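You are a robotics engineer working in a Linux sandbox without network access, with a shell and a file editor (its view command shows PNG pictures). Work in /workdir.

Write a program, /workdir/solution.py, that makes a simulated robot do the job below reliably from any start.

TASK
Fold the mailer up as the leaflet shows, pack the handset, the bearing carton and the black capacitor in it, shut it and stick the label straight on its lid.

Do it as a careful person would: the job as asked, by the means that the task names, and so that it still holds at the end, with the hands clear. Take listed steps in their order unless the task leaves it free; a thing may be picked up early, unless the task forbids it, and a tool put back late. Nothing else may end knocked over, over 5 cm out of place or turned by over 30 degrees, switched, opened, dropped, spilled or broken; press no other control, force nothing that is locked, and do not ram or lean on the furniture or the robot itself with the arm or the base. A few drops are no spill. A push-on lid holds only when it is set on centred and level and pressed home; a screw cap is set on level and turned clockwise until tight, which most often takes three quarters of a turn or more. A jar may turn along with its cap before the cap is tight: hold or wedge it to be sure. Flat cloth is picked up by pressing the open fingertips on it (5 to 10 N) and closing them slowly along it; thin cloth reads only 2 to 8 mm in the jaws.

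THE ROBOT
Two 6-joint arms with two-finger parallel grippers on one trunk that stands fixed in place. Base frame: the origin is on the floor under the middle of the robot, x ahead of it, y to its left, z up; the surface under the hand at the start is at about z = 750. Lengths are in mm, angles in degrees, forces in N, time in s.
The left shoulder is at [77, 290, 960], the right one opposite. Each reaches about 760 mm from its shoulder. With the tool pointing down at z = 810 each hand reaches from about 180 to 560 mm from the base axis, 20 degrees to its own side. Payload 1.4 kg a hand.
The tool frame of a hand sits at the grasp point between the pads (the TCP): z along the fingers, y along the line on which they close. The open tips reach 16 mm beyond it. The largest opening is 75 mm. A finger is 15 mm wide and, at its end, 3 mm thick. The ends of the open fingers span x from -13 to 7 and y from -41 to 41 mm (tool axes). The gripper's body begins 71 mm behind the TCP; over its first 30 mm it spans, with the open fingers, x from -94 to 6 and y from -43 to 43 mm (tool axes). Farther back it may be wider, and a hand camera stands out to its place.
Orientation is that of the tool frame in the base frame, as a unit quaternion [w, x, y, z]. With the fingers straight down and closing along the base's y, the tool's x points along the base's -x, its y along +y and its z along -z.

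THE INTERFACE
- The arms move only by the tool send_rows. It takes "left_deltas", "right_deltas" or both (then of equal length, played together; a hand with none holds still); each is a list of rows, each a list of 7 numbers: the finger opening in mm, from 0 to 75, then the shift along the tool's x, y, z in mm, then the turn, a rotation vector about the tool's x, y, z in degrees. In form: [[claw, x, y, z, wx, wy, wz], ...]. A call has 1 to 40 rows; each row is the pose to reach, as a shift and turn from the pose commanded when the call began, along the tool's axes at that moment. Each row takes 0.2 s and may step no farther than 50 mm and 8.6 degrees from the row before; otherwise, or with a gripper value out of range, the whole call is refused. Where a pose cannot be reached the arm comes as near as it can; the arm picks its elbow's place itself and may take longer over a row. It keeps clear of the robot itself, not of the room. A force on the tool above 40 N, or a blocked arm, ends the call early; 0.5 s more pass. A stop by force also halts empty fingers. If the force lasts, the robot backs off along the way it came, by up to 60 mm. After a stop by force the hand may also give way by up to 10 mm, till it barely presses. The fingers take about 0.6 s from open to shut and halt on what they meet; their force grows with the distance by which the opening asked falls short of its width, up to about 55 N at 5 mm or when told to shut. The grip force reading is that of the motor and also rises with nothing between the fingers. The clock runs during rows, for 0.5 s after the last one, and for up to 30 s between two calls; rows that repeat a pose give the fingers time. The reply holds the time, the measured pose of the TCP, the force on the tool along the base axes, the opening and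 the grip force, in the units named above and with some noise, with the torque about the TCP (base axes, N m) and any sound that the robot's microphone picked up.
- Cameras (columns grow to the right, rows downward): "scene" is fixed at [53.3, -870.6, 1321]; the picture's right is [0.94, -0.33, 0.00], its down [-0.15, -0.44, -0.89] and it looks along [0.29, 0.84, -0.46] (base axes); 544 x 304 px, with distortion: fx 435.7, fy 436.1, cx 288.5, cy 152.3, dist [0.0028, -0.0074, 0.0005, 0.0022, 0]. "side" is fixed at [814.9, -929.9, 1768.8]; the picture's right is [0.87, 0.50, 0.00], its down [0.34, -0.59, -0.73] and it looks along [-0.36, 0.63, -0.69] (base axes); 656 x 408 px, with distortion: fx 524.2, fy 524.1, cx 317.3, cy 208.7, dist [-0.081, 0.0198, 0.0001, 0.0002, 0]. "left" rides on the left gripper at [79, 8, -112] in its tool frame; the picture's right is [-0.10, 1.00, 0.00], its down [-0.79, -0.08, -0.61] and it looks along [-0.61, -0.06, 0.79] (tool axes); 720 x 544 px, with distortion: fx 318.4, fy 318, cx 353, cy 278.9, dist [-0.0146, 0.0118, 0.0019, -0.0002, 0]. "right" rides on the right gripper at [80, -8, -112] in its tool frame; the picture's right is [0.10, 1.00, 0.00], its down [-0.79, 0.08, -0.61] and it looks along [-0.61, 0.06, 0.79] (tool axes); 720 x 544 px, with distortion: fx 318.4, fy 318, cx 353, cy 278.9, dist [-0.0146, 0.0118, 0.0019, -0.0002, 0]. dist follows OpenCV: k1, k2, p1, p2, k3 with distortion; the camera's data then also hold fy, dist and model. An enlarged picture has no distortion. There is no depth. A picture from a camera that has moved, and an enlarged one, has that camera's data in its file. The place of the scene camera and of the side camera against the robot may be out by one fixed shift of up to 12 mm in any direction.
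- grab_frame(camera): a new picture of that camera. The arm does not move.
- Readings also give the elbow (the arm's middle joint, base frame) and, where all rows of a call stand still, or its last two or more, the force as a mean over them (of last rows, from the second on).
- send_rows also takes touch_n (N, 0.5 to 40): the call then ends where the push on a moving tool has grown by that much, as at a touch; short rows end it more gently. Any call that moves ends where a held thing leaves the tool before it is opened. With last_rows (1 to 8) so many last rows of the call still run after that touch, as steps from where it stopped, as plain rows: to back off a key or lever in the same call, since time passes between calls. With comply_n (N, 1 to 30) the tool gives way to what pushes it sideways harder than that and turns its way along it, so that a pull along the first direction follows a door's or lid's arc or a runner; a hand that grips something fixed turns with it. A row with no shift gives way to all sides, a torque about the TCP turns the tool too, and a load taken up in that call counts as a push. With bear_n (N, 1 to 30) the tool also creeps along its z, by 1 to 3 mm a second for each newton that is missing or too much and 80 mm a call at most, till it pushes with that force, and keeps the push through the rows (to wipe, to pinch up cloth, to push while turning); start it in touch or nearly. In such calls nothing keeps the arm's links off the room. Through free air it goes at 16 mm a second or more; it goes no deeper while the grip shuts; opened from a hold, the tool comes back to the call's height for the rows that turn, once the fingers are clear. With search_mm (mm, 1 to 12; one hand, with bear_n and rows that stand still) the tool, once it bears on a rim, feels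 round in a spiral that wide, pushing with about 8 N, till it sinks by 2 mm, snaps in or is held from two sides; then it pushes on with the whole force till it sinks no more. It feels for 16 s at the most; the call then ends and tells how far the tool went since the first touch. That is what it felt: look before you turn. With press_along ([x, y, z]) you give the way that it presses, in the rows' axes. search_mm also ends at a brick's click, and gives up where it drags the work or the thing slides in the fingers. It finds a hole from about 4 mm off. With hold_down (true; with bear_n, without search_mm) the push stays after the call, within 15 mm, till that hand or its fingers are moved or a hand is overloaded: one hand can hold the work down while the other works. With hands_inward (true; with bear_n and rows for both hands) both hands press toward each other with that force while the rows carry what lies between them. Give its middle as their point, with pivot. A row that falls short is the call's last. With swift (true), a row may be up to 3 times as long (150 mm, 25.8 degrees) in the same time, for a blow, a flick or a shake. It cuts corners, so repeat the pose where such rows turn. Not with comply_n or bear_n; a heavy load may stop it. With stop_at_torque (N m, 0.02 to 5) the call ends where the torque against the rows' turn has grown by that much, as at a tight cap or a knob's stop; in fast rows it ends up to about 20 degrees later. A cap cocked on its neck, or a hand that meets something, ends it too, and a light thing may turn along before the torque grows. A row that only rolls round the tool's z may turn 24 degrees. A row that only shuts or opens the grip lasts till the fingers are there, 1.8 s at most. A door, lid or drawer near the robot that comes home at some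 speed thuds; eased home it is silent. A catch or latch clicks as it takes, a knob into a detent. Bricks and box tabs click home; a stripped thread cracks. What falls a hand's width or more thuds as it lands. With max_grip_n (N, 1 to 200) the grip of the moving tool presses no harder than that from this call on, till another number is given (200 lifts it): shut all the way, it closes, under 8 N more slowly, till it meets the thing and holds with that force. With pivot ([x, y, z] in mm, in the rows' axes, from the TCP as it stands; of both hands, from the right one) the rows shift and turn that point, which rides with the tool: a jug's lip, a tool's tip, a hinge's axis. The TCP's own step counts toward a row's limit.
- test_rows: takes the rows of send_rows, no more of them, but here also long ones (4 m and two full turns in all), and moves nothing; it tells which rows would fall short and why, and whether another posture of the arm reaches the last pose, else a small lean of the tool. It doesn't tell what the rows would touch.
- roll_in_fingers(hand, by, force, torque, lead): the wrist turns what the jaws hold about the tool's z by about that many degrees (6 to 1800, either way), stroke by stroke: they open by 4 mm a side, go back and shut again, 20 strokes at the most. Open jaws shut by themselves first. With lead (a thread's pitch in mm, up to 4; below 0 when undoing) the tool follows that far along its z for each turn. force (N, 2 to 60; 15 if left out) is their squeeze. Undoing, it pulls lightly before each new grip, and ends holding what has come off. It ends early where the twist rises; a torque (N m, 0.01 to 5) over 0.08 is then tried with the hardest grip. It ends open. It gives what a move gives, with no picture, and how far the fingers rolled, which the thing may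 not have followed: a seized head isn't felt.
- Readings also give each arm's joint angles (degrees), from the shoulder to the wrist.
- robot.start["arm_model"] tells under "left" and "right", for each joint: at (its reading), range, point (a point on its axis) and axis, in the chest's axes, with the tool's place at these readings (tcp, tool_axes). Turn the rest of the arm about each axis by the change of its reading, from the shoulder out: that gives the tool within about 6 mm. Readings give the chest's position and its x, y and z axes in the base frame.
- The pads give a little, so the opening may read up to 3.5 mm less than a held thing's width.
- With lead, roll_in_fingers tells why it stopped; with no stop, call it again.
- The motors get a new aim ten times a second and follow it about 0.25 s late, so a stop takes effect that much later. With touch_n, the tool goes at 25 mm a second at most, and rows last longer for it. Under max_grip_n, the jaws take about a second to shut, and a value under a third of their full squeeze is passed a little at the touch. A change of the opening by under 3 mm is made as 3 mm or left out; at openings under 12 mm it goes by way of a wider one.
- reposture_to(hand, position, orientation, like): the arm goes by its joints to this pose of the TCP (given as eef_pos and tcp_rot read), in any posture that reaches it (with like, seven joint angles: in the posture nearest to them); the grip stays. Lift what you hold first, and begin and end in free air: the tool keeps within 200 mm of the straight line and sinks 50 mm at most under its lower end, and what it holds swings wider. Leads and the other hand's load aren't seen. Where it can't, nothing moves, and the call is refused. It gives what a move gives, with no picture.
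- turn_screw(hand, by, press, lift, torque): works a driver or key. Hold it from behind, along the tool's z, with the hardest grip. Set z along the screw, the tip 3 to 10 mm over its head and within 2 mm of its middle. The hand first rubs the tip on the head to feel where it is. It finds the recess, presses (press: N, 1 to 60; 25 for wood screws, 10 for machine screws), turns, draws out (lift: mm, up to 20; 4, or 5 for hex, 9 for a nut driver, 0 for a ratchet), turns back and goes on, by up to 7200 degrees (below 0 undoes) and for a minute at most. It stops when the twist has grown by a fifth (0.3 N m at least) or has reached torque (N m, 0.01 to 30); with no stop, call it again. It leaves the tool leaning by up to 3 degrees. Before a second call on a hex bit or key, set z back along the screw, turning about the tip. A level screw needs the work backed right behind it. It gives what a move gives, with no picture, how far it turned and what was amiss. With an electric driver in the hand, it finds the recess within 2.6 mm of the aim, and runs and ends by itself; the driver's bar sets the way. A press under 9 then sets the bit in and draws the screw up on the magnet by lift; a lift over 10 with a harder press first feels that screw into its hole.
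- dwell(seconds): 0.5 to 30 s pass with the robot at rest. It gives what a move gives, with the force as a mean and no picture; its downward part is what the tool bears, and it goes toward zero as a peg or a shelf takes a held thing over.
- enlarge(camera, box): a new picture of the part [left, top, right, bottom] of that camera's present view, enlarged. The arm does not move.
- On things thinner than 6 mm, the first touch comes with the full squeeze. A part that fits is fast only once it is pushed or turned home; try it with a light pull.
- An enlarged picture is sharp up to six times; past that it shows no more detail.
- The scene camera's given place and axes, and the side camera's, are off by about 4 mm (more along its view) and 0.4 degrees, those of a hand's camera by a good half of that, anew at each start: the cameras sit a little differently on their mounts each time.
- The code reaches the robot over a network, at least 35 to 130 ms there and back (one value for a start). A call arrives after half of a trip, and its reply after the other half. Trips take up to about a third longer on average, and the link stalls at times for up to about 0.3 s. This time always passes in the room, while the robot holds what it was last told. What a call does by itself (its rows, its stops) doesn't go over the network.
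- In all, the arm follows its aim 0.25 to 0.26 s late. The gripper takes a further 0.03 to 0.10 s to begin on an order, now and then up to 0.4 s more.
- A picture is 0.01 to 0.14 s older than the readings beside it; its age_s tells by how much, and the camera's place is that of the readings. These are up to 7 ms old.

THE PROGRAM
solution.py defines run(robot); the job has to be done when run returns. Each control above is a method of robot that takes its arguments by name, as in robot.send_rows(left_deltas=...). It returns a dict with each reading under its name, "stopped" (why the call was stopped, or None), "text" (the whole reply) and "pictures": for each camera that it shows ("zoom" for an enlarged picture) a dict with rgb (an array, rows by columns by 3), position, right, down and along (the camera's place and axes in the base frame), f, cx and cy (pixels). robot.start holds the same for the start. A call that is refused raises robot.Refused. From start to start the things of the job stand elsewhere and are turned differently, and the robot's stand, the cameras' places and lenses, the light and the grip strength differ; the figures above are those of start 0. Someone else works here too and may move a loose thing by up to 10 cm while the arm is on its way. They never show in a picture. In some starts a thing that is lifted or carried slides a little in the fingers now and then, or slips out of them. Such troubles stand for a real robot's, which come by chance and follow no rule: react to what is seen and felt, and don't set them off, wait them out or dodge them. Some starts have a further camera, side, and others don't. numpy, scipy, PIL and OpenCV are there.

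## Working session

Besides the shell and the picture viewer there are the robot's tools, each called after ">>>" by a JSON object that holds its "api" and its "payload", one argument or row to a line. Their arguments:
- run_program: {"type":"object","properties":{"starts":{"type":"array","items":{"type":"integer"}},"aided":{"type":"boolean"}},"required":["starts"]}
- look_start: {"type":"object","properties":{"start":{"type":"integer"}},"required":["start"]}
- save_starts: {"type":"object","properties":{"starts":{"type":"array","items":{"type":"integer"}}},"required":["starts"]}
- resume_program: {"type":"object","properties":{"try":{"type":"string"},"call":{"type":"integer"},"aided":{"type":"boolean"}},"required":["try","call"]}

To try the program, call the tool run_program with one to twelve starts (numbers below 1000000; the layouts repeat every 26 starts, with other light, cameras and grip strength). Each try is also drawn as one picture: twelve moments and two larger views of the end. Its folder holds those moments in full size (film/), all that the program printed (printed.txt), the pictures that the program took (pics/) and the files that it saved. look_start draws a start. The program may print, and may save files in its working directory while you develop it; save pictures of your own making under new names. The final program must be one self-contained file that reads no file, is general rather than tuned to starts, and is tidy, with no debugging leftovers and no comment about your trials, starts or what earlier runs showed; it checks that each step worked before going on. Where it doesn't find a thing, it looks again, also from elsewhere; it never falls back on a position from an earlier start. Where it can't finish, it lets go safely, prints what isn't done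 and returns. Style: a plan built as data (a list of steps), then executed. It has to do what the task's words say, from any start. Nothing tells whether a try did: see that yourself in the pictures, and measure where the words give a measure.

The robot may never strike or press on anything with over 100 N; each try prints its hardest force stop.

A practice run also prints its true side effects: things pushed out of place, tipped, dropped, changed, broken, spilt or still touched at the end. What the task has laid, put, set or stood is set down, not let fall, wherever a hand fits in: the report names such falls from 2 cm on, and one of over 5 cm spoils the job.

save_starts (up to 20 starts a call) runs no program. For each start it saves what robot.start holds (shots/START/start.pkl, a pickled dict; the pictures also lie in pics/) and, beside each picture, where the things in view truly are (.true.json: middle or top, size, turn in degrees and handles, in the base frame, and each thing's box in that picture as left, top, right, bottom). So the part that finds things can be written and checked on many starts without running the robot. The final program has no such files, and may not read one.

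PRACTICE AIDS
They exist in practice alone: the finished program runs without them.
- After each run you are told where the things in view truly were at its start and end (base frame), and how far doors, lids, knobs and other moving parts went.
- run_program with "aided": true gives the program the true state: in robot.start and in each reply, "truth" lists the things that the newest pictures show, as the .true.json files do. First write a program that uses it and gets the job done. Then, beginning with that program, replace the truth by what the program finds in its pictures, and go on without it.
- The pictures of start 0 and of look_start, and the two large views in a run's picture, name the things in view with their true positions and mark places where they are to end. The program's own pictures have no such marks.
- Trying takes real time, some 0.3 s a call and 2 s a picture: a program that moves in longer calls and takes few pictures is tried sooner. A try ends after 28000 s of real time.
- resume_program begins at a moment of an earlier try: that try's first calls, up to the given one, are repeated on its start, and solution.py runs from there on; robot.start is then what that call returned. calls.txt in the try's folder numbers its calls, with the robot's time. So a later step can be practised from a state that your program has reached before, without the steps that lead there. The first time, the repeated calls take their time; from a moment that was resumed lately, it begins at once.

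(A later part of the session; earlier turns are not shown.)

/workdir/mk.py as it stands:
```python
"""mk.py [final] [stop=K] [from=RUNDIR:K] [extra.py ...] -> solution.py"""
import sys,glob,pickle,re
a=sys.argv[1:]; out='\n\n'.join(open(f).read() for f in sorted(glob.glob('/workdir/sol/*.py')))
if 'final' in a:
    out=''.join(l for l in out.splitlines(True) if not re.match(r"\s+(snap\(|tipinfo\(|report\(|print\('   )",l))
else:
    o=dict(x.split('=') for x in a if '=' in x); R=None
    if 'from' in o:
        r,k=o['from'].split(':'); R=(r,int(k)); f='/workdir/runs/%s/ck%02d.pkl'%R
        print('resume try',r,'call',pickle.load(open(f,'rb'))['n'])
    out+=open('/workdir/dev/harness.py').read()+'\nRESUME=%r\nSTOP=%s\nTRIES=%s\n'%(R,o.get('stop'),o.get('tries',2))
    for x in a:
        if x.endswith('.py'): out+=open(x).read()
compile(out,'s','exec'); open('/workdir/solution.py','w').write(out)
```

>>> {"api": "resume_program", "payload": {
  "try": "108_start386",
  "call": 214,
  "aided": true
}}

```text
start 386: the program ran to its end; ended at 365 s after 141 calls; force stops 0; side effects: none; picture: runs/109_start386/film.png
truly, at the start (base frame, mm): mailer middle [487.0, 10.0, 763.0], turned -90.0 degrees; handset middle [495.0, 398.0, 770.0], turned 19.0 degrees; mailer inside top [491.0, 10.0, 764.0], turned -90.0 degrees; bearing carton middle [465.0, 266.0, 770.0], turned -137.0 degrees; black capacitor middle [544.0, 308.0, 771.0], turned -45.0 degrees; label middle [527.0, -310.0, 837.0], turned -90.0 degrees; label feeder middle [560.0, -310.0, 799.0], turned -90.0 degrees; mailer right inner wall middle [487.0, -173.0, 763.0], turned to -0.0 degrees (shut 90.0, open 0.0); mailer right front ear middle [402.0, -98.0, 763.0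], turned to -0.0 degrees (shut 90.0, open 0.0); mailer right wall top middle [487.0, -140.0, 763.0], turned to -0.0 degrees (shut 90.0, open 0.0); mailer right outer wall middle [487.0, -107.0, 763.0], turned to 0.0 degrees (shut 90.0, open 0.0)
truly, at the end (base frame, mm): mailer middle [448.0, -1.0, 763.0], turned -85.0 degrees; handset middle [495.0, 398.0, 770.0], turned 19.0 degrees; mailer inside top [452.0, -1.0, 764.0], turned -85.0 degrees; bearing carton middle [404.0, 292.0, 770.0], turned -180.0 degrees; black capacitor middle [544.0, 308.0, 771.0], turned -45.0 degrees; label middle [527.0, -310.0, 837.0], turned -90.0 degrees; mailer left front ear middle [379.0, 102.0, 792.0], turned to -1.0 degrees (shut 90.0, open 0.0); mailer left lid wing middle [492.0, 104.0, 881.0], turned to 0.6 degrees (shut 90.0, open 0.0); mailer right lid wing middle [509.0, -97.0, 881.0], turned to -1.1 degrees (shut 90.0, open 0.0); mailer right front ear middle [396.0, -113.0, 792.0], turned to -1.0 degrees (shut 90.0, open 0.0); mailer left wall top middle [436.0, 149.0, 763.0], turned to -0.0 degrees (shut 90.0, open 0.0); mailer tuck flap middle [493.0, 3.0, 962.0], turned to 0.1 degrees (shut 90.0, open 0.0); mailer left inner wall middle [433.0, 182.0, 763.0], turned to 0.0 degrees (shut 90.0, open 0.0); mailer left outer wall middle [439.0, 116.0, 763.0], turned to 0.0 degrees (shut 90.0, open 0.0); mailer left back ear middle [497.0, 112.0, 792.0], turned to -2.2 degrees (shut 90.0, open 0.0); mailer lid middle [501.0, 3.0, 880.0], turned to 7.4 degrees (shut 90.0, open 0.0)
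truly, parts that move: mailer right inner wall turns from 90 (shut) to 0 (open) degrees: -0 at the start, -0 to 1.2 on the way, 1.2 at the end; mailer right front ear turns from 90 (shut) to 0 (open) degrees: -0 at the start, -1 to 2.6 on the way, -1 at the end; mailer right wall top turns from 90 (shut) to 0 (open) degrees: -0 at the start, -0 to 1.2 on the way, 1.1 at the end; mailer right outer wall turns from 90 (shut) to 0 (open) degrees: 0 at the start, 0 to 3.3 on the way, 0.2 at the end; mailer left lid wing turns from 90 (shut) to 0 (open) degrees: 25.1 at the start, -9 to 27 on the way, 0.6 at the end; mailer front wall turns from 90 (shut) to 0 (open) degrees: -1.3 at the start, -1.3 to 142.6 on the way, 82.5 at the end; mailer left back ear turns from 90 (shut) to 0 (open) degrees: 0 at the start, -15 to 0 on the way, -2.2 at the end; mailer lid turns from 90 (shut) to 0 (open) degrees: 2.4 at the start, -5.4 to 21 on the way, 7.4 at the end
   label-lid [  -1.4 -314.1  -43. ] yaw -5 tilt 0
```

```bash
cd /workdir; cut -c1-220 runs/109_start386/detail.txt
```

```text
== 6 tip_blank  (call 214)
   MOVED 230 mailer [443.  15. 763.] -> [436.  15. 792.] yaw -101.0 tilt 25
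   [236 t229 real 22 cpu 2] M [437.5  13.8 792.2] yaw -12.1 (true [437.4  15.7 794. ] -11 tilt 26) front 17/16 LW 12/12
== 7 take_wing  (call 236)
   [246 t241 real 17 cpu 0] M [437.5  13.8 792.2] yaw -12.1 (true [438.4  15.7 791. ] -10 tilt 23) front 17/26 LW 27/25
== 8 bend_front_wall  (call 246)
   MOVED 259 mailer [433.  14. 781.] -> [400.  21. 816.] yaw -102.0 tilt 70
   MOVED 261 mailer [400.  21. 816.] -> [419.  17. 803.] yaw -102.0 tilt 46
   MOVED 265 mailer [418.  17. 805.] -> [434.  16. 799.] yaw -99.0 tilt 31
   [265 t267 real 53 cpu 3] M [432.7  15.1 794.1] yaw -11.7 (true [436.4  16.7 799. ] -9 tilt 31) front 39/38 LW 27/22
== 9 carry_blank  (call 265)
   MOVED 269 mailer [434.  16. 799.] -> [440.   0. 799.] yaw -87.0 tilt 31
   [273 t273 real 15 cpu 1] M [441.5   0.1 799. ] yaw 0.4 (true [442.4   0.7 799. ] 3 tilt 31) front 38/? back -3/1 lid 4/2 LW 27/22 RO 0/3
== 10 bend_back_wall  (call 273)
   MOVED 280 mailer [439.   1. 798.] -> [447.   2. 764.] yaw -88.0 tilt 1
   [284 t291 swung] M [449.6   0.2 762.8] yaw 0.4 (true [449.4   2.7 763. ] 2 tilt 0) front 38/37 back 64/64 lid 4/4 LW 27/22
   [284 ] l tip(m) [ 97.1 104.8 121.8] miss [ 1.5 -1.8  0.9] F [ 1.3  0.5 -0.1] w 1.4
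   [284 ] r tip(m) [-18.7 -61.4   2.3] miss [-1.4  1.4  4. ] F [-3. -1. 13.] w 0.0
   [284 t291 real 36 cpu 5] M [449.6   0.2 762.8] yaw 0.4 (true [449.4   2.7 763. ] 2 tilt 0) front 38/37 back 64/64 lid 4/4 LW 27/22
== 11 retake_wing  (call 284)
== 12 raise_back_wall  (call 284)
   [290 t297 regrasped] M [449.6   0.2 762.8] yaw 0.4 (true [450.4   2.7 763. ] 2 tilt 0) front 38/37 back 64/65 lid 4/2 LW 27/4
   [290 ] l tip(m) [103.1 104.5 120.7] miss [ 1.9  1.6 -3.3] F [-0.1  0.8 -0.3] w 1.3
   [290 ] r tip(m) [-18.5 -61.4   2.3] miss [-1.6  1.4  4. ] F [-2.4 -0.9 12.2] w 0.0
   [292 t301 pin leaves] M [449.6   0.2 762.8] yaw 0.4 (true [449.4   2.7 763. ] 2 tilt 0) front 38/37 back 125/133 lid 4/-4 LW 27/-1
   [292 ] l tip(m) [-28.9 102.9  97. ] miss [7.9 3.4 4.3] F [ 0.2 -0.8  3.5] w 1.3
   [292 ] r tip(m) [-18.5 -61.2   2.4] miss [-1.6  1.1  3.9] F [-2.9 -0.3 10.7] w 0.0
   [297 t306 unpinned] M [449.6   0.2 762.8] yaw 0.4 (true [449.4   2.7 763. ] 2 tilt 0) front 38/37 back 160/? lid 4/-5 LW 27/-1
   [301 t309 over] M [449.6   0.2 762.8] yaw 0.4 (true [448.4   5.7 763. ] 2 tilt 0) front 38/37 back 160/? lid 4/21 LBE 0/-10 LW 27/-9
   [301 ] l tip(m) [-61.6 104.9  50.6] miss [-2.3  0.9 -6.9] F [ 0.9 -1.2  4.8] w 1.3
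   [313 t325 real 77 cpu 1] M [448.6  -0.9 762.8] yaw 4.4 (true [449.4   0.7 763. ] 4 tilt 0) front 38/? back 87/? lid 10/8
== 13 raise_front_wall  (call 313)
   [340 t349 pushed] M [448.6  -0.9 762.8] yaw 4.4 (true [450.4  -0.3 763. ] 5 tilt 0) front 147/142 back 87/88 lid 10/7 LFE 0/-5
   [340 ] r tip(m) [-23.6  57.3  29.3] miss [-0.5  4.6 -1.9] F [-3.2 -2.   3.9] w 0.0
   [348 t359 swept] M [450.1  -2.9 762.5] yaw 4.4 (true [450.4  -0.3 763. ] 5 tilt 0) front 83/82 back 87/88 lid 10/?
   [355 t365 real 75 cpu 5] M [451.3  -1.4 762.7] yaw 4.4 (true [450.4  -0.3 763. ] 5 tilt 0) front 81/? back 86/? lid 10/7
   [355 t365 end] M [451.3  -1.4 762.7] yaw 4.4 (true [450.4  -0.3 763. ] 5 tilt 0) front 81/? back 86/? lid 10/7
   label-lid [  -1.4 -314.1  -43. ] yaw -5 tilt 0
```

```bash
cd /workdir; python3 mk.py final; cp solution.py solution.final; mkdir -p sol_bak_110; cp sol/*.py solution.final sol_bak_110/; python3 mk.py tries=5; sync; df -h /workdir | tail -1
```

```text
/dev/vda        252G   17G   65G  21% /
```

>>> {"api": "run_program", "payload": {
  "starts": [390,391,392,393,394,395,396,397,398,399,400,401],
  "aided": true
}}

```text
start 390: the program ran to its end; ended at 1128 s after 1292 calls; force stops 0; side effects: none; picture: runs/110_start390/film.png
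truly, at the start (base frame, mm): mailer middle [337.0, -90.0, 763.0], turned -90.0 degrees; handset middle [257.0, 289.0, 770.0], turned 30.0 degrees; mailer inside top [341.0, -90.0, 764.0], turned -90.0 degrees; bearing carton middle [340.0, 298.0, 770.0], turned -171.0 degrees; black capacitor middle [414.0, 258.0, 771.0], turned 12.0 degrees; label middle [377.0, -410.0, 837.0], turned -90.0 degrees; mailer front wall middle [250.0, -90.0, 763.0], turned to 0.0 degrees (shut 90.0, open 0.0); mailer right outer wall middle [337.0, -207.0, 763.0], turned to 0.0 degrees (shut 90.0, open 0.0); mailer right front ear middle [252.0, -198.0, 763.0], turned to -0.0 degrees (shut 90.0, open 0.0); mailer back wall middle [424.0, -90.0, 763.0], turned to -0.0 degrees (shut 90.0, open 0.0); packing board middle [419.0, -90.0, 756.0], turned -90.0 degrees; mailer right wall top middle [337.0, -240.0, 763.0], turned to -0.0 degrees (shut 90.0, open 0.0); mailer right back ear middle [422.0, -198.0, 763.0], turned to 0.0 degrees (shut 90.0, open 0.0); mailer left outer wall middle [337.0, 27.0, 763.0], turned to 0.0 degrees (shut 90.0, open 0.0); mailer left front ear middle [252.0, 18.0, 763.0], turned to -0.0 degrees (shut 90.0, open 0.0); mailer left inner wall middle [337.0, 93.0, 763.0], turned to -0.0 degrees (shut 90.0, open 0.0)
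truly, at the end (base frame, mm): mailer middle [430.0, -22.0, 763.0], turned -93.0 degrees; handset middle [431.0, -19.0, 772.0], turned 86.0 degrees; mailer inside top [434.0, -23.0, 764.0], turned -93.0 degrees; bearing carton middle [425.0, -69.0, 772.0], turned -87.0 degrees; black capacitor middle [431.0, 23.0, 773.0], turned -11.0 degrees; label middle [430.0, -45.0, 824.0], turned -94.0 degrees; label feeder middle [410.0, -410.0, 799.0], turned -90.0 degrees; mailer right wall top middle [426.0, -106.0, 825.0], turned to 87.8 degrees (shut 90.0, open 0.0); mailer right front ear middle [394.0, -104.0, 793.0], turned to 89.5 degrees (shut 90.0, open 0.0); mailer right outer wall middle [425.0, -108.0, 794.0], turned to 89.6 degrees (shut 90.0, open 0.0); mailer right inner wall middle [426.0, -103.0, 795.0], turned to 91.9 degrees (shut 90.0, open 0.0); mailer right lid wing middle [426.0, -100.0, 800.0], turned to 88.7 degrees (shut 90.0, open 0.0); mailer left wall top middle [435.0, 61.0, 825.0], turned to 88.2 degrees (shut 90.0, open 0.0); mailer right back ear middle [456.0, -108.0, 792.0], turned to 89.5 degrees (shut 90.0, open 0.0); mailer left front ear middle [404.0, 63.0, 793.0], turned to 89.5 degrees (shut 90.0, open 0.0); mailer left outer wall middle [435.0, 63.0, 794.0], turned to 89.6 degrees (shut 90.0, open 0.0)
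truly, parts that move: mailer front wall turns from 90 (shut) to 0 (open) degrees: 0 at the start, -5.6 to 143.5 on the way, 89.4 at the end; mailer right outer wall turns from 90 (shut) to 0 (open) degrees: 0 at the start, 0 to 90.4 on the way, 89.6 at the end; mailer right front ear turns from 90 (shut) to 0 (open) degrees: -0 at the start, -1.6 to 153.2 on the way, 89.5 at the end; mailer back wall turns from 90 (shut) to 0 (open) degrees: -0 at the start, -0 to 129.8 on the way, 90.7 at the end; mailer right wall top turns from 90 (shut) to 0 (open) degrees: -0 at the start, -0 to 100.9 on the way, 87.8 at the end; mailer right back ear turns from 90 (shut) to 0 (open) degrees: 0 at the start, -1.2 to 152.6 on the way, 89.5 at the end; mailer left outer wall turns from 90 (shut) to 0 (open) degrees: 0 at the start, -0.1 to 90.4 on the way, 89.6 at the end; mailer left front ear turns from 90 (shut) to 0 (open) degrees: -0 at the start, -6.4 to 150.3 on the way, 89.5 at the end
Trying to fold the left ears in: the left hand is held up by something
The mailer is folded, packed, shut and labelled.

start 391: the program ran to its end; ended at 1065 s after 1202 calls; force stops 0; side effects: none; picture: runs/110_start391/film.png
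truly, at the start (base frame, mm): mailer middle [387.0, -48.0, 763.0], turned -90.0 degrees; handset middle [478.0, 202.0, 770.0], turned -55.0 degrees; mailer inside top [391.0, -48.0, 764.0], turned -90.0 degrees; bearing carton middle [275.0, 178.0, 770.0], turned 119.0 degrees; black capacitor middle [408.0, 296.0, 771.0], turned 101.0 degrees; label middle [427.0, -368.0, 837.0], turned -90.0 degrees; mailer right front ear middle [301.0, -156.0, 763.0], turned to -0.0 degrees (shut 90.0, open 0.0); mailer front wall middle [300.0, -48.0, 763.0], turned to 0.0 degrees (shut 90.0, open 0.0); mailer right outer wall middle [387.0, -165.0, 763.0], turned to 0.0 degrees (shut 90.0, open 0.0); mailer left inner wall middle [386.0, 135.0, 763.0], turned to -0.0 degrees (shut 90.0, open 0.0); mailer left front ear middle [301.0, 60.0, 763.0], turned to -0.0 degrees (shut 90.0, open 0.0); mailer left wall top middle [386.0, 102.0, 763.0], turned to -0.0 degrees (shut 90.0, open 0.0); mailer right wall top middle [387.0, -198.0, 763.0], turned to -0.0 degrees (shut 90.0, open 0.0); mailer left outer wall middle [386.0, 69.0, 763.0], turned to 0.0 degrees (shut 90.0, open 0.0); mailer right inner wall middle [387.0, -231.0, 763.0], turned to -0.0 degrees (shut 90.0, open 0.0); mailer right back ear middle [472.0, -156.0, 763.0], turned to 0.0 degrees (shut 90.0, open 0.0)
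truly, at the end (base frame, mm): mailer middle [434.0, 16.0, 763.0], turned -89.0 degrees; handset middle [437.0, 18.0, 772.0], turned -90.0 degrees; mailer inside top [438.0, 16.0, 764.0], turned -89.0 degrees; bearing carton middle [434.0, -31.0, 772.0], turned -173.0 degrees; black capacitor middle [433.0, 64.0, 773.0], turned 171.0 degrees; label middle [431.0, -2.0, 824.0], turned -89.0 degrees; label feeder middle [460.0, -368.0, 799.0], turned -90.0 degrees; mailer left wall top middle [433.0, 100.0, 825.0], turned to 87.7 degrees (shut 90.0, open 0.0); mailer left front ear middle [401.0, 99.0, 793.0], turned to 89.5 degrees (shut 90.0, open 0.0); mailer left outer wall middle [433.0, 102.0, 794.0], turned to 89.6 degrees (shut 90.0, open 0.0); mailer left inner wall middle [433.0, 97.0, 795.0], turned to 91.7 degrees (shut 90.0, open 0.0); mailer left lid wing middle [433.0, 93.0, 800.0], turned to 91.2 degrees (shut 90.0, open 0.0); mailer left back ear middle [464.0, 100.0, 792.0], turned to 89.5 degrees (shut 90.0, open 0.0); mailer right wall top middle [435.0, -68.0, 825.0], turned to 87.9 degrees (shut 90.0, open 0.0); mailer right front ear middle [403.0, -68.0, 793.0], turned to 89.5 degrees (shut 90.0, open 0.0); mailer right outer wall middle [435.0, -70.0, 794.0], turned to 89.6 degrees (shut 90.0, open 0.0)
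truly, parts that move: mailer right front ear turns from 90 (shut) to 0 (open) degrees: -0 at the start, -0.9 to 153.7 on the way, 89.5 at the end; mailer front wall turns from 90 (shut) to 0 (open) degrees: 0 at the start, -5.6 to 143 on the way, 89.2 at the end; mailer right outer wall turns from 90 (shut) to 0 (open) degrees: 0 at the start, 0 to 90.4 on the way, 89.6 at the end; mailer left inner wall turns from 90 (shut) to 0 (open) degrees: -0 at the start, -0 to 107.9 on the way, 91.7 at the end; mailer left front ear turns from 90 (shut) to 0 (open) degrees: -0 at the start, -6.2 to 152.8 on the way, 89.5 at the end; mailer left wall top turns from 90 (shut) to 0 (open) degrees: -0 at the start, -0 to 102.8 on the way, 87.7 at the end; mailer right wall top turns from 90 (shut) to 0 (open) degrees: -0 at the start, -0 to 100.8 on the way, 87.9 at the end; mailer left outer wall turns from 90 (shut) to 0 (open) degrees: 0 at the start, -0.3 to 90.4 on the way, 89.6 at the end
The mailer is folded, packed, shut and labelled.

start 392: the program ran to its end; ended at 1043 s after 1254 calls; force stops 0; side effects: none; picture: runs/110_start392/film.png
truly, at the start (base frame, mm): mailer middle [437.0, 60.0, 763.0], turned -90.0 degrees; handset middle [535.0, 362.0, 770.0], turned 74.0 degrees; mailer inside top [441.0, 60.0, 764.0], turned -90.0 degrees; bearing carton middle [411.0, 329.0, 770.0], turned -4.0 degrees; black capacitor middle [346.0, 245.0, 771.0], turned -116.0 degrees; label middle [477.0, -260.0, 837.0], turned -90.0 degrees; mailer right front ear middle [352.0, -48.0, 763.0], turned to -0.0 degrees (shut 90.0, open 0.0); mailer left front ear middle [352.0, 168.0, 763.0], turned to -0.0 degrees (shut 90.0, open 0.0);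 mailer front wall middle [350.0, 60.0, 763.0], turned to 0.0 degrees (shut 90.0, open 0.0); mailer left inner wall middle [437.0, 243.0, 763.0], turned to -0.0 degrees (shut 90.0, open 0.0); mailer left wall top middle [437.0, 210.0, 763.0], turned to -0.0 degrees (shut 90.0, open 0.0); mailer left outer wall middle [437.0, 177.0, 763.0], turned to 0.0 degrees (shut 90.0, open 0.0); mailer right outer wall middle [437.0, -57.0, 763.0], turned to 0.0 degrees (shut 90.0, open 0.0); mailer right wall top middle [437.0, -90.0, 763.0], turned to -0.0 degrees (shut 90.0, open 0.0); mailer right inner wall middle [437.0, -123.0, 763.0], turned to -0.0 degrees (shut 90.0, open 0.0); mailer left back ear middle [522.0, 168.0, 763.0], turned to 0.0 degrees (shut 90.0, open 0.0)
truly, at the end (base frame, mm): mailer middle [421.0, -1.0, 763.0], turned -90.0 degrees; handset middle [419.0, 3.0, 772.0], turned 90.0 degrees; mailer inside top [425.0, 0.0, 764.0], turned -90.0 degrees; bearing carton middle [424.0, -45.0, 772.0], turned 7.0 degrees; black capacitor middle [422.0, 47.0, 773.0], turned -6.0 degrees; label middle [420.0, -19.0, 824.0], turned -90.0 degrees; label feeder middle [511.0, -260.0, 799.0], turned -90.0 degrees; mailer left wall top middle [421.0, 83.0, 825.0], turned to 88.0 degrees (shut 90.0, open 0.0); mailer right wall top middle [422.0, -84.0, 825.0], turned to 88.4 degrees (shut 90.0, open 0.0); mailer left front ear middle [389.0, 83.0, 793.0], turned to 89.5 degrees (shut 90.0, open 0.0); mailer right front ear middle [390.0, -84.0, 793.0], turned to 89.5 degrees (shut 90.0, open 0.0); mailer left outer wall middle [421.0, 86.0, 794.0], turned to 89.6 degrees (shut 90.0, open 0.0); mailer right outer wall middle [422.0, -87.0, 794.0], turned to 89.6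 degrees (shut 90.0, open 0.0); mailer left inner wall middle [421.0, 80.0, 795.0], turned to 91.4 degrees (shut 90.0, open 0.0); mailer left lid wing middle [421.0, 76.0, 800.0], turned to 91.3 degrees (shut 90.0, open 0.0); mailer right inner wall middle [422.0, -82.0, 795.0], turned to 91.4 degrees (shut 90.0, open 0.0)
truly, parts that move: mailer right front ear turns from 90 (shut) to 0 (open) degrees: -0 at the start, -1.6 to 153.2 on the way, 89.5 at the end; mailer left front ear turns from 90 (shut) to 0 (open) degrees: -0 at the start, -6.8 to 152.4 on the way, 89.5 at the end; mailer front wall turns from 90 (shut) to 0 (open) degrees: 0 at the start, -6.4 to 144 on the way, 89.4 at the end; mailer left inner wall turns from 90 (shut) to 0 (open) degrees: -0 at the start, -0 to 108.4 on the way, 91.4 at the end; mailer left wall top turns from 90 (shut) to 0 (open) degrees: -0 at the start, -0 to 102.7 on the way, 88 at the end; mailer left outer wall turns from 90 (shut) to 0 (open) degrees: 0 at the start, -0.3 to 90.4 on the way, 89.6 at the end; mailer right outer wall turns from 90 (shut) to 0 (open) degrees: 0 at the start, 0 to 90.4 on the way, 89.6 at the end; mailer right wall top turns from 90 (shut) to 0 (open) degrees: -0 at the start, -0 to 100.8 on the way, 88.4 at the end
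The mailer is folded, packed, shut and labelled.

start 393: the program ran to its end; ended at 1036 s after 1203 calls; force stops 0; side effects: none; picture: runs/110_start393/film.png
truly, at the start (base frame, mm): mailer middle [337.0, -40.0, 763.0], turned -90.0 degrees; handset middle [355.0, 317.0, 770.0], turned -95.0 degrees; mailer inside top [341.0, -40.0, 764.0], turned -90.0 degrees; bearing carton middle [239.0, 178.0, 770.0], turned 86.0 degrees; black capacitor middle [239.0, 320.0, 771.0], turned -56.0 degrees; label middle [377.0, -360.0, 837.0], turned -90.0 degrees; mailer front wall middle [250.0, -40.0, 763.0], turned to 0.0 degrees (shut 90.0, open 0.0); mailer left inner wall middle [337.0, 143.0, 763.0], turned to -0.0 degrees (shut 90.0, open 0.0); mailer right front ear middle [252.0, -148.0, 763.0], turned to -0.0 degrees (shut 90.0, open 0.0); mailer left wall top middle [337.0, 110.0, 763.0], turned to -0.0 degrees (shut 90.0, open 0.0); mailer right outer wall middle [337.0, -157.0, 763.0], turned to 0.0 degrees (shut 90.0, open 0.0); mailer left outer wall middle [337.0, 77.0, 763.0], turned to 0.0 degrees (shut 90.0, open 0.0); mailer left front ear middle [252.0, 68.0, 763.0], turned to -0.0 degrees (shut 90.0, open 0.0); mailer right wall top middle [337.0, -190.0, 763.0], turned to -0.0 degrees (shut 90.0, open 0.0); mailer back wall middle [424.0, -40.0, 763.0], turned to -0.0 degrees (shut 90.0, open 0.0); mailer left back ear middle [422.0, 68.0, 763.0], turned to 0.0 degrees (shut 90.0, open 0.0)
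truly, at the end (base frame, mm): mailer middle [437.0, 27.0, 763.0], turned -89.0 degrees; handset middle [428.0, 30.0, 772.0], turned -89.0 degrees; mailer inside top [441.0, 27.0, 764.0], turned -89.0 degrees; bearing carton middle [440.0, -19.0, 772.0], turned -171.0 degrees; black capacitor middle [442.0, 74.0, 773.0], turned -6.0 degrees; label middle [433.0, 6.0, 824.0], turned -89.0 degrees; label feeder middle [410.0, -360.0, 799.0], turned -90.0 degrees; mailer left wall top middle [435.0, 111.0, 825.0], turned to 87.5 degrees (shut 90.0, open 0.0); mailer left front ear middle [404.0, 110.0, 793.0], turned to 89.5 degrees (shut 90.0, open 0.0); mailer left outer wall middle [435.0, 113.0, 794.0], turned to 89.6 degrees (shut 90.0, open 0.0); mailer left inner wall middle [435.0, 108.0, 795.0], turned to 91.8 degrees (shut 90.0, open 0.0); mailer left lid wing middle [435.0, 104.0, 800.0], turned to 92.9 degrees (shut 90.0, open 0.0); mailer left back ear middle [466.0, 112.0, 792.0], turned to 89.5 degrees (shut 90.0, open 0.0); mailer right wall top middle [439.0, -56.0, 825.0], turned to 87.8 degrees (shut 90.0, open 0.0); mailer right front ear middle [407.0, -57.0, 793.0], turned to 89.5 degrees (shut 90.0, open 0.0); mailer right outer wall middle [439.0, -59.0, 794.0], turned to 89.6 degrees (shut 90.0, open 0.0)
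truly, parts that move: mailer front wall turns from 90 (shut) to 0 (open) degrees: 0 at the start, -6 to 143.8 on the way, 89.4 at the end; mailer left inner wall turns from 90 (shut) to 0 (open) degrees: -0 at the start, -0 to 107.9 on the way, 91.8 at the end; mailer right front ear turns from 90 (shut) to 0 (open) degrees: -0 at the start, -1 to 153.7 on the way, 89.5 at the end; mailer left wall top turns from 90 (shut) to 0 (open) degrees: -0 at the start, -0 to 100.7 on the way, 87.5 at the end; mailer right outer wall turns from 90 (shut) to 0 (open) degrees: 0 at the start, 0 to 90.4 on the way, 89.6 at the end; mailer left outer wall turns from 90 (shut) to 0 (open) degrees: 0 at the start, -0.2 to 90.4 on the way, 89.6 at the end; mailer left front ear turns from 90 (shut) to 0 (open) degrees: -0 at the start, -6.5 to 152.6 on the way, 89.5 at the end; mailer right wall top turns from 90 (shut) to 0 (open) degrees: -0 at the start, -0 to 100.7 on the way, 87.8 at the end
The mailer is folded, packed, shut and labelled.

start 394: the program ran to its end; ended at 970 s after 1187 calls; force stops 0; side effects: none; picture: runs/110_start394/film.png
truly, at the start (base frame, mm): mailer middle [437.0, 10.0, 763.0], turned -90.0 degrees; handset middle [420.0, 396.0, 770.0], turned -44.0 degrees; mailer inside top [441.0, 10.0, 764.0], turned -90.0 degrees; bearing carton middle [320.0, 214.0, 770.0], turned 106.0 degrees; black capacitor middle [486.0, 304.0, 771.0], turned -36.0 degrees; label middle [477.0, -310.0, 837.0], turned -90.0 degrees; label feeder middle [510.0, -310.0, 799.0], turned -90.0 degrees; mailer right inner wall middle [437.0, -173.0, 763.0], turned to -0.0 degrees (shut 90.0, open 0.0); mailer right wall top middle [437.0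, -140.0, 763.0], turned to -0.0 degrees (shut 90.0, open 0.0); mailer right front ear middle [352.0, -98.0, 763.0], turned to -0.0 degrees (shut 90.0, open 0.0); mailer right outer wall middle [437.0, -107.0, 763.0], turned to 0.0 degrees (shut 90.0, open 0.0); mailer left inner wall middle [437.0, 193.0, 763.0], turned to -0.0 degrees (shut 90.0, open 0.0); new armature middle [569.0, -710.0, 828.0], turned -90.0 degrees; mailer right back ear middle [522.0, -98.0, 763.0], turned to 0.0 degrees (shut 90.0, open 0.0)
truly, at the end (base frame, mm): mailer middle [430.0, 0.0, 763.0], turned -89.0 degrees; mailer inside top [434.0, 0.0, 764.0], turned -89.0 degrees; bearing carton middle [429.0, -44.0, 772.0], turned -173.0 degrees; label middle [429.0, -19.0, 825.0], turned -89.0 degrees; label feeder middle [510.0, -310.0, 799.0], turned -90.0 degrees; mailer right wall top middle [432.0, -83.0, 825.0], turned to 87.9 degrees (shut 90.0, open 0.0); mailer left wall top middle [429.0, 84.0, 825.0], turned to 87.1 degrees (shut 90.0, open 0.0); mailer right front ear middle [400.0, -84.0, 793.0], turned to 89.5 degrees (shut 90.0, open 0.0); mailer left front ear middle [397.0, 83.0, 793.0], turned to 89.5 degrees (shut 90.0, open 0.0); mailer right outer wall middle [432.0, -86.0, 794.0], turned to 89.6 degrees (shut 90.0, open 0.0); mailer left outer wall middle [429.0, 86.0, 794.0], turned to 89.6 degrees (shut 90.0, open 0.0); mailer right inner wall middle [432.0, -81.0, 795.0], turned to 91.9 degrees (shut 90.0, open 0.0); mailer right lid wing middle [431.0, -78.0, 800.0], turned to 88.6 degrees (shut 90.0, open 0.0); mailer left inner wall middle [429.0, 81.0, 795.0], turned to 92.2 degrees (shut 90.0, open 0.0); mailer left lid wing middle [429.0, 76.0, 800.0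], turned to 93.6 degrees (shut 90.0, open 0.0); mailer left back ear middle [460.0, 84.0, 792.0], turned to 89.5 degrees (shut 90.0, open 0.0)
truly, parts that move: mailer right inner wall turns from 90 (shut) to 0 (open) degrees: -0 at the start, -0 to 107.6 on the way, 91.9 at the end; mailer right wall top turns from 90 (shut) to 0 (open) degrees: -0 at the start, -0 to 100.8 on the way, 87.9 at the end; mailer right front ear turns from 90 (shut) to 0 (open) degrees: -0 at the start, -0.9 to 151.3 on the way, 89.5 at the end; mailer right outer wall turns from 90 (shut) to 0 (open) degrees: 0 at the start, 0 to 90.4 on the way, 89.6 at the end; mailer left inner wall turns from 90 (shut) to 0 (open) degrees: -0 at the start, -0 to 108.2 on the way, 92.2 at the end; mailer right back ear turns from 90 (shut) to 0 (open) degrees: 0 at the start, -1.9 to 156 on the way, 89.5 at the end; mailer left wall top turns from 90 (shut) to 0 (open) degrees: -0 at the start, -0 to 90.1 on the way, 87.1 at the end; mailer left front ear turns from 90 (shut) to 0 (open) degrees: -0 at the start, -6.8 to 153.2 on the way, 89.5 at the end
The mailer is folded, packed, shut and labelled.

start 395: the program ran to its end; ended at 1082 s after 1269 calls; force stops 0; side effects: none; picture: runs/110_start395/film.png
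truly, at the start (base frame, mm): mailer middle [387.0, -90.0, 763.0], turned -90.0 degrees; handset middle [264.0, 234.0, 770.0], turned -167.0 degrees; mailer inside top [391.0, -90.0, 764.0], turned -90.0 degrees; bearing carton middle [278.0, 113.0, 770.0], turned 102.0 degrees; black capacitor middle [389.0, 249.0, 771.0], turned 103.0 degrees; label middle [427.0, -410.0, 837.0], turned -90.0 degrees; mailer left inner wall middle [387.0, 93.0, 763.0], turned to -0.0 degrees (shut 90.0, open 0.0); mailer left wall top middle [387.0, 60.0, 763.0], turned to -0.0 degrees (shut 90.0, open 0.0); mailer left front ear middle [302.0, 18.0, 763.0], turned to -0.0 degrees (shut 90.0, open 0.0); mailer left outer wall middle [387.0, 27.0, 763.0], turned to 0.0 degrees (shut 90.0, open 0.0); mailer left back ear middle [472.0, 18.0, 763.0], turned to 0.0 degrees (shut 90.0, open 0.0); label feeder middle [460.0, -410.0, 799.0], turned -90.0 degrees; mailer front wall middle [300.0, -90.0, 763.0], turned to 0.0 degrees (shut 90.0, open 0.0); mailer right inner wall middle [387.0, -273.0, 763.0], turned to -0.0 degrees (shut 90.0, open 0.0); mailer back wall middle [474.0, -90.0, 763.0], turned to -0.0 degrees (shut 90.0, open 0.0); mailer left lid wing middle [561.0, 11.0, 763.0], turned to 0.0 degrees (shut 90.0, open 0.0)
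truly, at the end (base frame, mm): mailer middle [406.0, -19.0, 763.0], turned -93.0 degrees; handset middle [400.0, -11.0, 772.0], turned -94.0 degrees; mailer inside top [410.0, -19.0, 764.0], turned -93.0 degrees; bearing carton middle [402.0, -63.0, 772.0], turned -177.0 degrees; black capacitor middle [404.0, 36.0, 773.0], turned -179.0 degrees; label middle [400.0, -40.0, 824.0], turned -94.0 degrees; label feeder middle [460.0, -410.0, 799.0], turned -90.0 degrees; mailer right wall top middle [402.0, -102.0, 825.0], turned to 87.7 degrees (shut 90.0, open 0.0); mailer right front ear middle [371.0, -100.0, 793.0], turned to 89.5 degrees (shut 90.0, open 0.0); mailer right outer wall middle [402.0, -104.0, 794.0], turned to 89.6 degrees (shut 90.0, open 0.0); mailer right inner wall middle [402.0, -100.0, 795.0], turned to 92.0 degrees (shut 90.0, open 0.0); mailer right lid wing middle [402.0, -96.0, 800.0], turned to 88.7 degrees (shut 90.0, open 0.0); mailer left wall top middle [411.0, 65.0, 825.0], turned to 87.5 degrees (shut 90.0, open 0.0); mailer right back ear middle [433.0, -104.0, 792.0], turned to 89.5 degrees (shut 90.0, open 0.0); mailer left front ear middle [379.0, 67.0, 793.0], turned to 89.5 degrees (shut 90.0, open 0.0); mailer left outer wall middle [411.0, 67.0, 794.0], turned to 89.6 degrees (shut 90.0, open 0.0)
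truly, parts that move: mailer left inner wall turns from 90 (shut) to 0 (open) degrees: -0 at the start, -0 to 108.2 on the way, 91.8 at the end; mailer left wall top turns from 90 (shut) to 0 (open) degrees: -0 at the start, -0 to 102.5 on the way, 87.5 at the end; mailer left front ear turns from 90 (shut) to 0 (open) degrees: -0 at the start, -6.7 to 154.9 on the way, 89.5 at the end; mailer left outer wall turns from 90 (shut) to 0 (open) degrees: 0 at the start, -0.3 to 90.4 on the way, 89.6 at the end; mailer left back ear turns from 90 (shut) to 0 (open) degrees: 0 at the start, -13.7 to 149.8 on the way, 89.5 at the end; mailer front wall turns from 90 (shut) to 0 (open) degrees: 0 at the start, -5.1 to 143.9 on the way, 89.4 at the end; mailer right inner wall turns from 90 (shut) to 0 (open) degrees: -0 at the start, -0 to 107.6 on the way, 92 at the end; mailer back wall turns from 90 (shut) to 0 (open) degrees: -0 at the start, -0 to 133.9 on the way, 90.9 at the end
Trying to pack the handset: the item does not get down to its place
The mailer is folded, packed, shut and labelled.

start 396: the program ran to its end; ended at 1010 s after 1220 calls; force stops 0; side effects: none; picture: runs/110_start396/film.png
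truly, at the start (base frame, mm): mailer middle [387.0, 60.0, 763.0], turned -90.0 degrees; handset middle [479.0, 408.0, 770.0], turned -83.0 degrees; mailer inside top [391.0, 60.0, 764.0], turned -90.0 degrees; bearing carton middle [259.0, 366.0, 770.0], turned -27.0 degrees; black capacitor middle [326.0, 442.0, 771.0], turned 17.0 degrees; label middle [427.0, -260.0, 837.0], turned -90.0 degrees; mailer left front ear middle [302.0, 168.0, 763.0], turned to -0.0 degrees (shut 90.0, open 0.0); mailer left inner wall middle [387.0, 243.0, 763.0], turned to -0.0 degrees (shut 90.0, open 0.0); label feeder middle [460.0, -260.0, 799.0], turned -90.0 degrees; mailer left wall top middle [387.0, 210.0, 763.0], turned to -0.0 degrees (shut 90.0, open 0.0); mailer left outer wall middle [387.0, 177.0, 763.0], turned to 0.0 degrees (shut 90.0, open 0.0); mailer front wall middle [300.0, 60.0, 763.0], turned to 0.0 degrees (shut 90.0, open 0.0); mailer left back ear middle [472.0, 168.0, 763.0], turned to 0.0 degrees (shut 90.0, open 0.0); mailer right inner wall middle [387.0, -123.0, 763.0], turned to -0.0 degrees (shut 90.0, open 0.0); mailer right wall top middle [387.0, -90.0, 763.0], turned to -0.0 degrees (shut 90.0, open 0.0); mailer back wall middle [474.0, 60.0, 763.0], turned to -0.0 degrees (shut 90.0, open 0.0)
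truly, at the end (base frame, mm): mailer middle [436.0, 10.0, 763.0], turned -88.0 degrees; handset middle [433.0, 13.0, 772.0], turned -89.0 degrees; mailer inside top [440.0, 10.0, 764.0], turned -88.0 degrees; bearing carton middle [433.0, -39.0, 772.0], turned 7.0 degrees; black capacitor middle [437.0, 57.0, 773.0], turned -4.0 degrees; label middle [436.0, -14.0, 824.0], turned -89.0 degrees; label feeder middle [460.0, -260.0, 799.0], turned -90.0 degrees; mailer left wall top middle [433.0, 94.0, 825.0], turned to 87.6 degrees (shut 90.0, open 0.0); mailer right wall top middle [438.0, -74.0, 825.0], turned to 88.1 degrees (shut 90.0, open 0.0); new armature middle [519.0, -660.0, 828.0], turned -90.0 degrees; mailer left front ear middle [401.0, 93.0, 793.0], turned to 89.5 degrees (shut 90.0, open 0.0); mailer right front ear middle [407.0, -74.0, 793.0], turned to 89.5 degrees (shut 90.0, open 0.0); mailer left outer wall middle [433.0, 96.0, 794.0], turned to 89.6 degrees (shut 90.0, open 0.0); mailer right outer wall middle [438.0, -76.0, 794.0], turned to 89.6 degrees (shut 90.0, open 0.0); mailer left inner wall middle [433.0, 91.0, 795.0], turned to 91.7 degrees (shut 90.0, open 0.0); mailer right inner wall middle [438.0, -71.0, 795.0], turned to 91.5 degrees (shut 90.0, open 0.0)
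truly, parts that move: mailer left front ear turns from 90 (shut) to 0 (open) degrees: -0 at the start, -7.1 to 154.4 on the way, 89.5 at the end; mailer left inner wall turns from 90 (shut) to 0 (open) degrees: -0 at the start, -0 to 107.5 on the way, 91.7 at the end; mailer left wall top turns from 90 (shut) to 0 (open) degrees: -0 at the start, -0 to 98.3 on the way, 87.6 at the end; mailer left outer wall turns from 90 (shut) to 0 (open) degrees: 0 at the start, -0.4 to 90.4 on the way, 89.6 at the end; mailer front wall turns from 90 (shut) to 0 (open) degrees: 0 at the start, -6 to 144.3 on the way, 89.4 at the end; mailer left back ear turns from 90 (shut) to 0 (open) degrees: 0 at the start, -15.5 to 143.4 on the way, 89.5 at the end; mailer right inner wall turns from 90 (shut) to 0 (open) degrees: -0 at the start, -0 to 104.1 on the way, 91.5 at the end; mailer right wall top turns from 90 (shut) to 0 (open) degrees: -0 at the start, -0 to 100.8 on the way, 88.1 at the end
The mailer is folded, packed, shut and labelled.

start 397: the program ran to its end; ended at 1106 s after 1322 calls; force stops 0; side effects: none; picture: runs/110_start397/film.png
truly, at the start (base frame, mm): mailer middle [324.0, -119.0, 763.0], turned -74.0 degrees; handset middle [429.0, 160.0, 770.0], turned -55.0 degrees; mailer inside top [328.0, -118.0, 764.0], turned -74.0 degrees; bearing carton middle [404.0, 250.0, 770.0], turned -71.0 degrees; black capacitor middle [237.0, 289.0, 771.0], turned 93.0 degrees; label middle [377.0, -410.0, 837.0], turned -90.0 degrees; mailer front wall middle [241.0, -143.0, 763.0], turned to 0.0 degrees (shut 90.0, open 0.0); mailer back wall middle [408.0, -95.0, 763.0], turned to -0.0 degrees (shut 90.0, open 0.0); mailer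 right outer wall middle [356.0, -231.0, 763.0], turned to 0.0 degrees (shut 90.0, open 0.0); mailer left outer wall middle [292.0, -7.0, 763.0], turned to 0.0 degrees (shut 90.0, open 0.0); packing board middle [419.0, -90.0, 756.0], turned -90.0 degrees; mailer right front ear middle [272.0, -247.0, 763.0], turned to -0.0 degrees (shut 90.0, open 0.0); mailer left front ear middle [212.0, -39.0, 763.0], turned to -0.0 degrees (shut 90.0, open 0.0); mailer right back ear middle [436.0, -199.0, 763.0], turned to 0.0 degrees (shut 90.0, open 0.0); mailer left back ear middle [376.0, 9.0, 763.0], turned to 0.0 degrees (shut 90.0, open 0.0); mailer right wall top middle [365.0, -263.0, 763.0], turned to -0.0 degrees (shut 90.0, open 0.0)
truly, at the end (base frame, mm): mailer middle [441.0, -33.0, 763.0], turned -90.0 degrees; handset middle [447.0, -28.0, 772.0], turned -93.0 degrees; mailer inside top [445.0, -33.0, 764.0], turned -90.0 degrees; bearing carton middle [444.0, -79.0, 772.0], turned 8.0 degrees; black capacitor middle [445.0, 16.0, 773.0], turned -6.0 degrees; label middle [438.0, -52.0, 824.0], turned -90.0 degrees; label feeder middle [410.0, -410.0, 799.0], turned -90.0 degrees; mailer right wall top middle [441.0, -117.0, 825.0], turned to 87.6 degrees (shut 90.0, open 0.0); mailer right front ear middle [410.0, -117.0, 793.0], turned to 89.5 degrees (shut 90.0, open 0.0); mailer right outer wall middle [441.0, -119.0, 794.0], turned to 89.6 degrees (shut 90.0, open 0.0); mailer right inner wall middle [441.0, -114.0, 795.0], turned to 92.2 degrees (shut 90.0, open 0.0); mailer right lid wing middle [441.0, -111.0, 800.0], turned to 90.0 degrees (shut 90.0, open 0.0); mailer right back ear middle [472.0, -117.0, 792.0], turned to 89.5 degrees (shut 90.0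, open 0.0); mailer left wall top middle [441.0, 51.0, 825.0], turned to 87.8 degrees (shut 90.0, open 0.0); mailer left front ear middle [410.0, 51.0, 793.0], turned to 89.5 degrees (shut 90.0, open 0.0); mailer left outer wall middle [441.0, 53.0, 794.0], turned to 89.6 degrees (shut 90.0, open 0.0)
truly, parts that move: mailer front wall turns from 90 (shut) to 0 (open) degrees: 0 at the start, -5.2 to 144.6 on the way, 89.4 at the end; mailer back wall turns from 90 (shut) to 0 (open) degrees: -0 at the start, -0 to 134.3 on the way, 90.7 at the end; mailer right outer wall turns from 90 (shut) to 0 (open) degrees: 0 at the start, 0 to 90.4 on the way, 89.6 at the end; mailer left outer wall turns from 90 (shut) to 0 (open) degrees: 0 at the start, -0.5 to 90.4 on the way, 89.6 at the end; mailer right front ear turns from 90 (shut) to 0 (open) degrees: -0 at the start, -0.9 to 151.5 on the way, 89.5 at the end; mailer left front ear turns from 90 (shut) to 0 (open) degrees: -0 at the start, -7.6 to 151 on the way, 89.5 at the end; mailer right back ear turns from 90 (shut) to 0 (open) degrees: 0 at the start, -2.6 to 155 on the way, 89.5 at the end; mailer left back ear turns from 90 (shut) to 0 (open) degrees: 0 at the start, -15.3 to 150.2 on the way, 89.5 at the end
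Trying to fold the left ears in: the left hand is held up by something
The mailer is folded, packed, shut and labelled.

start 398: the program ran to its end; ended at 1085 s after 1257 calls; force stops 0; side effects: none; picture: runs/110_start398/film.png
truly, at the start (base frame, mm): mailer middle [437.0, -40.0, 763.0], turned -90.0 degrees; handset middle [471.0, 241.0, 770.0], turned -63.0 degrees; mailer inside top [441.0, -40.0, 764.0], turned -90.0 degrees; bearing carton middle [366.0, 227.0, 770.0], turned -124.0 degrees; black capacitor middle [369.0, 316.0, 771.0], turned -37.0 degrees; label middle [477.0, -360.0, 837.0], turned -90.0 degrees; mailer right front ear middle [352.0, -148.0, 763.0], turned to -0.0 degrees (shut 90.0, open 0.0); mailer front wall middle [350.0, -40.0, 763.0], turned to 0.0 degrees (shut 90.0, open 0.0); mailer right outer wall middle [437.0, -157.0, 763.0], turned to 0.0 degrees (shut 90.0, open 0.0); mailer right wall top middle [437.0, -190.0, 763.0], turned to -0.0 degrees (shut 90.0, open 0.0); mailer right inner wall middle [437.0, -223.0, 763.0], turned to -0.0 degrees (shut 90.0, open 0.0); mailer left front ear middle [352.0, 68.0, 763.0], turned to -0.0 degrees (shut 90.0, open 0.0); mailer right back ear middle [522.0, -148.0, 763.0], turned to 0.0 degrees (shut 90.0, open 0.0); mailer left inner wall middle [437.0, 143.0, 763.0], turned to -0.0 degrees (shut 90.0, open 0.0); mailer back wall middle [524.0, -40.0, 763.0], turned to -0.0 degrees (shut 90.0, open 0.0); packing board middle [519.0, -40.0, 756.0], turned -90.0 degrees
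truly, at the end (base frame, mm): mailer middle [432.0, 29.0, 763.0], turned -89.0 degrees; handset middle [429.0, 32.0, 772.0], turned -89.0 degrees; mailer inside top [436.0, 29.0, 764.0], turned -89.0 degrees; bearing carton middle [427.0, -16.0, 772.0], turned -173.0 degrees; black capacitor middle [428.0, 75.0, 773.0], turned -6.0 degrees; label middle [427.0, 4.0, 824.0], turned -90.0 degrees; label feeder middle [510.0, -360.0, 799.0], turned -90.0 degrees; mailer left wall top middle [431.0, 113.0, 825.0], turned to 88.1 degrees (shut 90.0, open 0.0); mailer left front ear middle [399.0, 113.0, 793.0], turned to 89.5 degrees (shut 90.0, open 0.0); mailer left outer wall middle [431.0, 115.0, 794.0], turned to 89.6 degrees (shut 90.0, open 0.0); mailer left inner wall middle [431.0, 110.0, 795.0], turned to 91.3 degrees (shut 90.0, open 0.0); mailer left lid wing middle [431.0, 107.0, 800.0], turned to 90.5 degrees (shut 90.0, open 0.0); mailer left back ear middle [462.0, 113.0, 792.0], turned to 89.5 degrees (shut 90.0, open 0.0); mailer right wall top middle [433.0, -54.0, 825.0], turned to 87.9 degrees (shut 90.0, open 0.0); mailer right front ear middle [401.0, -55.0, 793.0], turned to 89.5 degrees (shut 90.0, open 0.0); mailer right outer wall middle [433.0, -57.0, 794.0], turned to 89.6 degrees (shut 90.0, open 0.0)
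truly, parts that move: mailer right front ear turns from 90 (shut) to 0 (open) degrees: -0 at the start, -1 to 150.4 on the way, 89.5 at the end; mailer front wall turns from 90 (shut) to 0 (open) degrees: 0 at the start, -5 to 144.1 on the way, 89.4 at the end; mailer right outer wall turns from 90 (shut) to 0 (open) degrees: 0 at the start, 0 to 90.4 on the way, 89.6 at the end; mailer right wall top turns from 90 (shut) to 0 (open) degrees: -0 at the start, -0 to 100.7 on the way, 87.9 at the end; mailer right inner wall turns from 90 (shut) to 0 (open) degrees: -0 at the start, -0 to 102.8 on the way, 91.8 at the end; mailer left front ear turns from 90 (shut) to 0 (open) degrees: -0 at the start, -6.9 to 152.2 on the way, 89.5 at the end; mailer right back ear turns from 90 (shut) to 0 (open) degrees: 0 at the start, -5.9 to 160.5 on the way, 89.5 at the end; mailer left inner wall turns from 90 (shut) to 0 (open) degrees: -0 at the start, -0 to 107.2 on the way, 91.3 at the end
The mailer is folded, packed, shut and labelled.

start 399: the program ran to its end; ended at 1129 s after 1247 calls; force stops 0; side effects: none; picture: runs/110_start399/film.png
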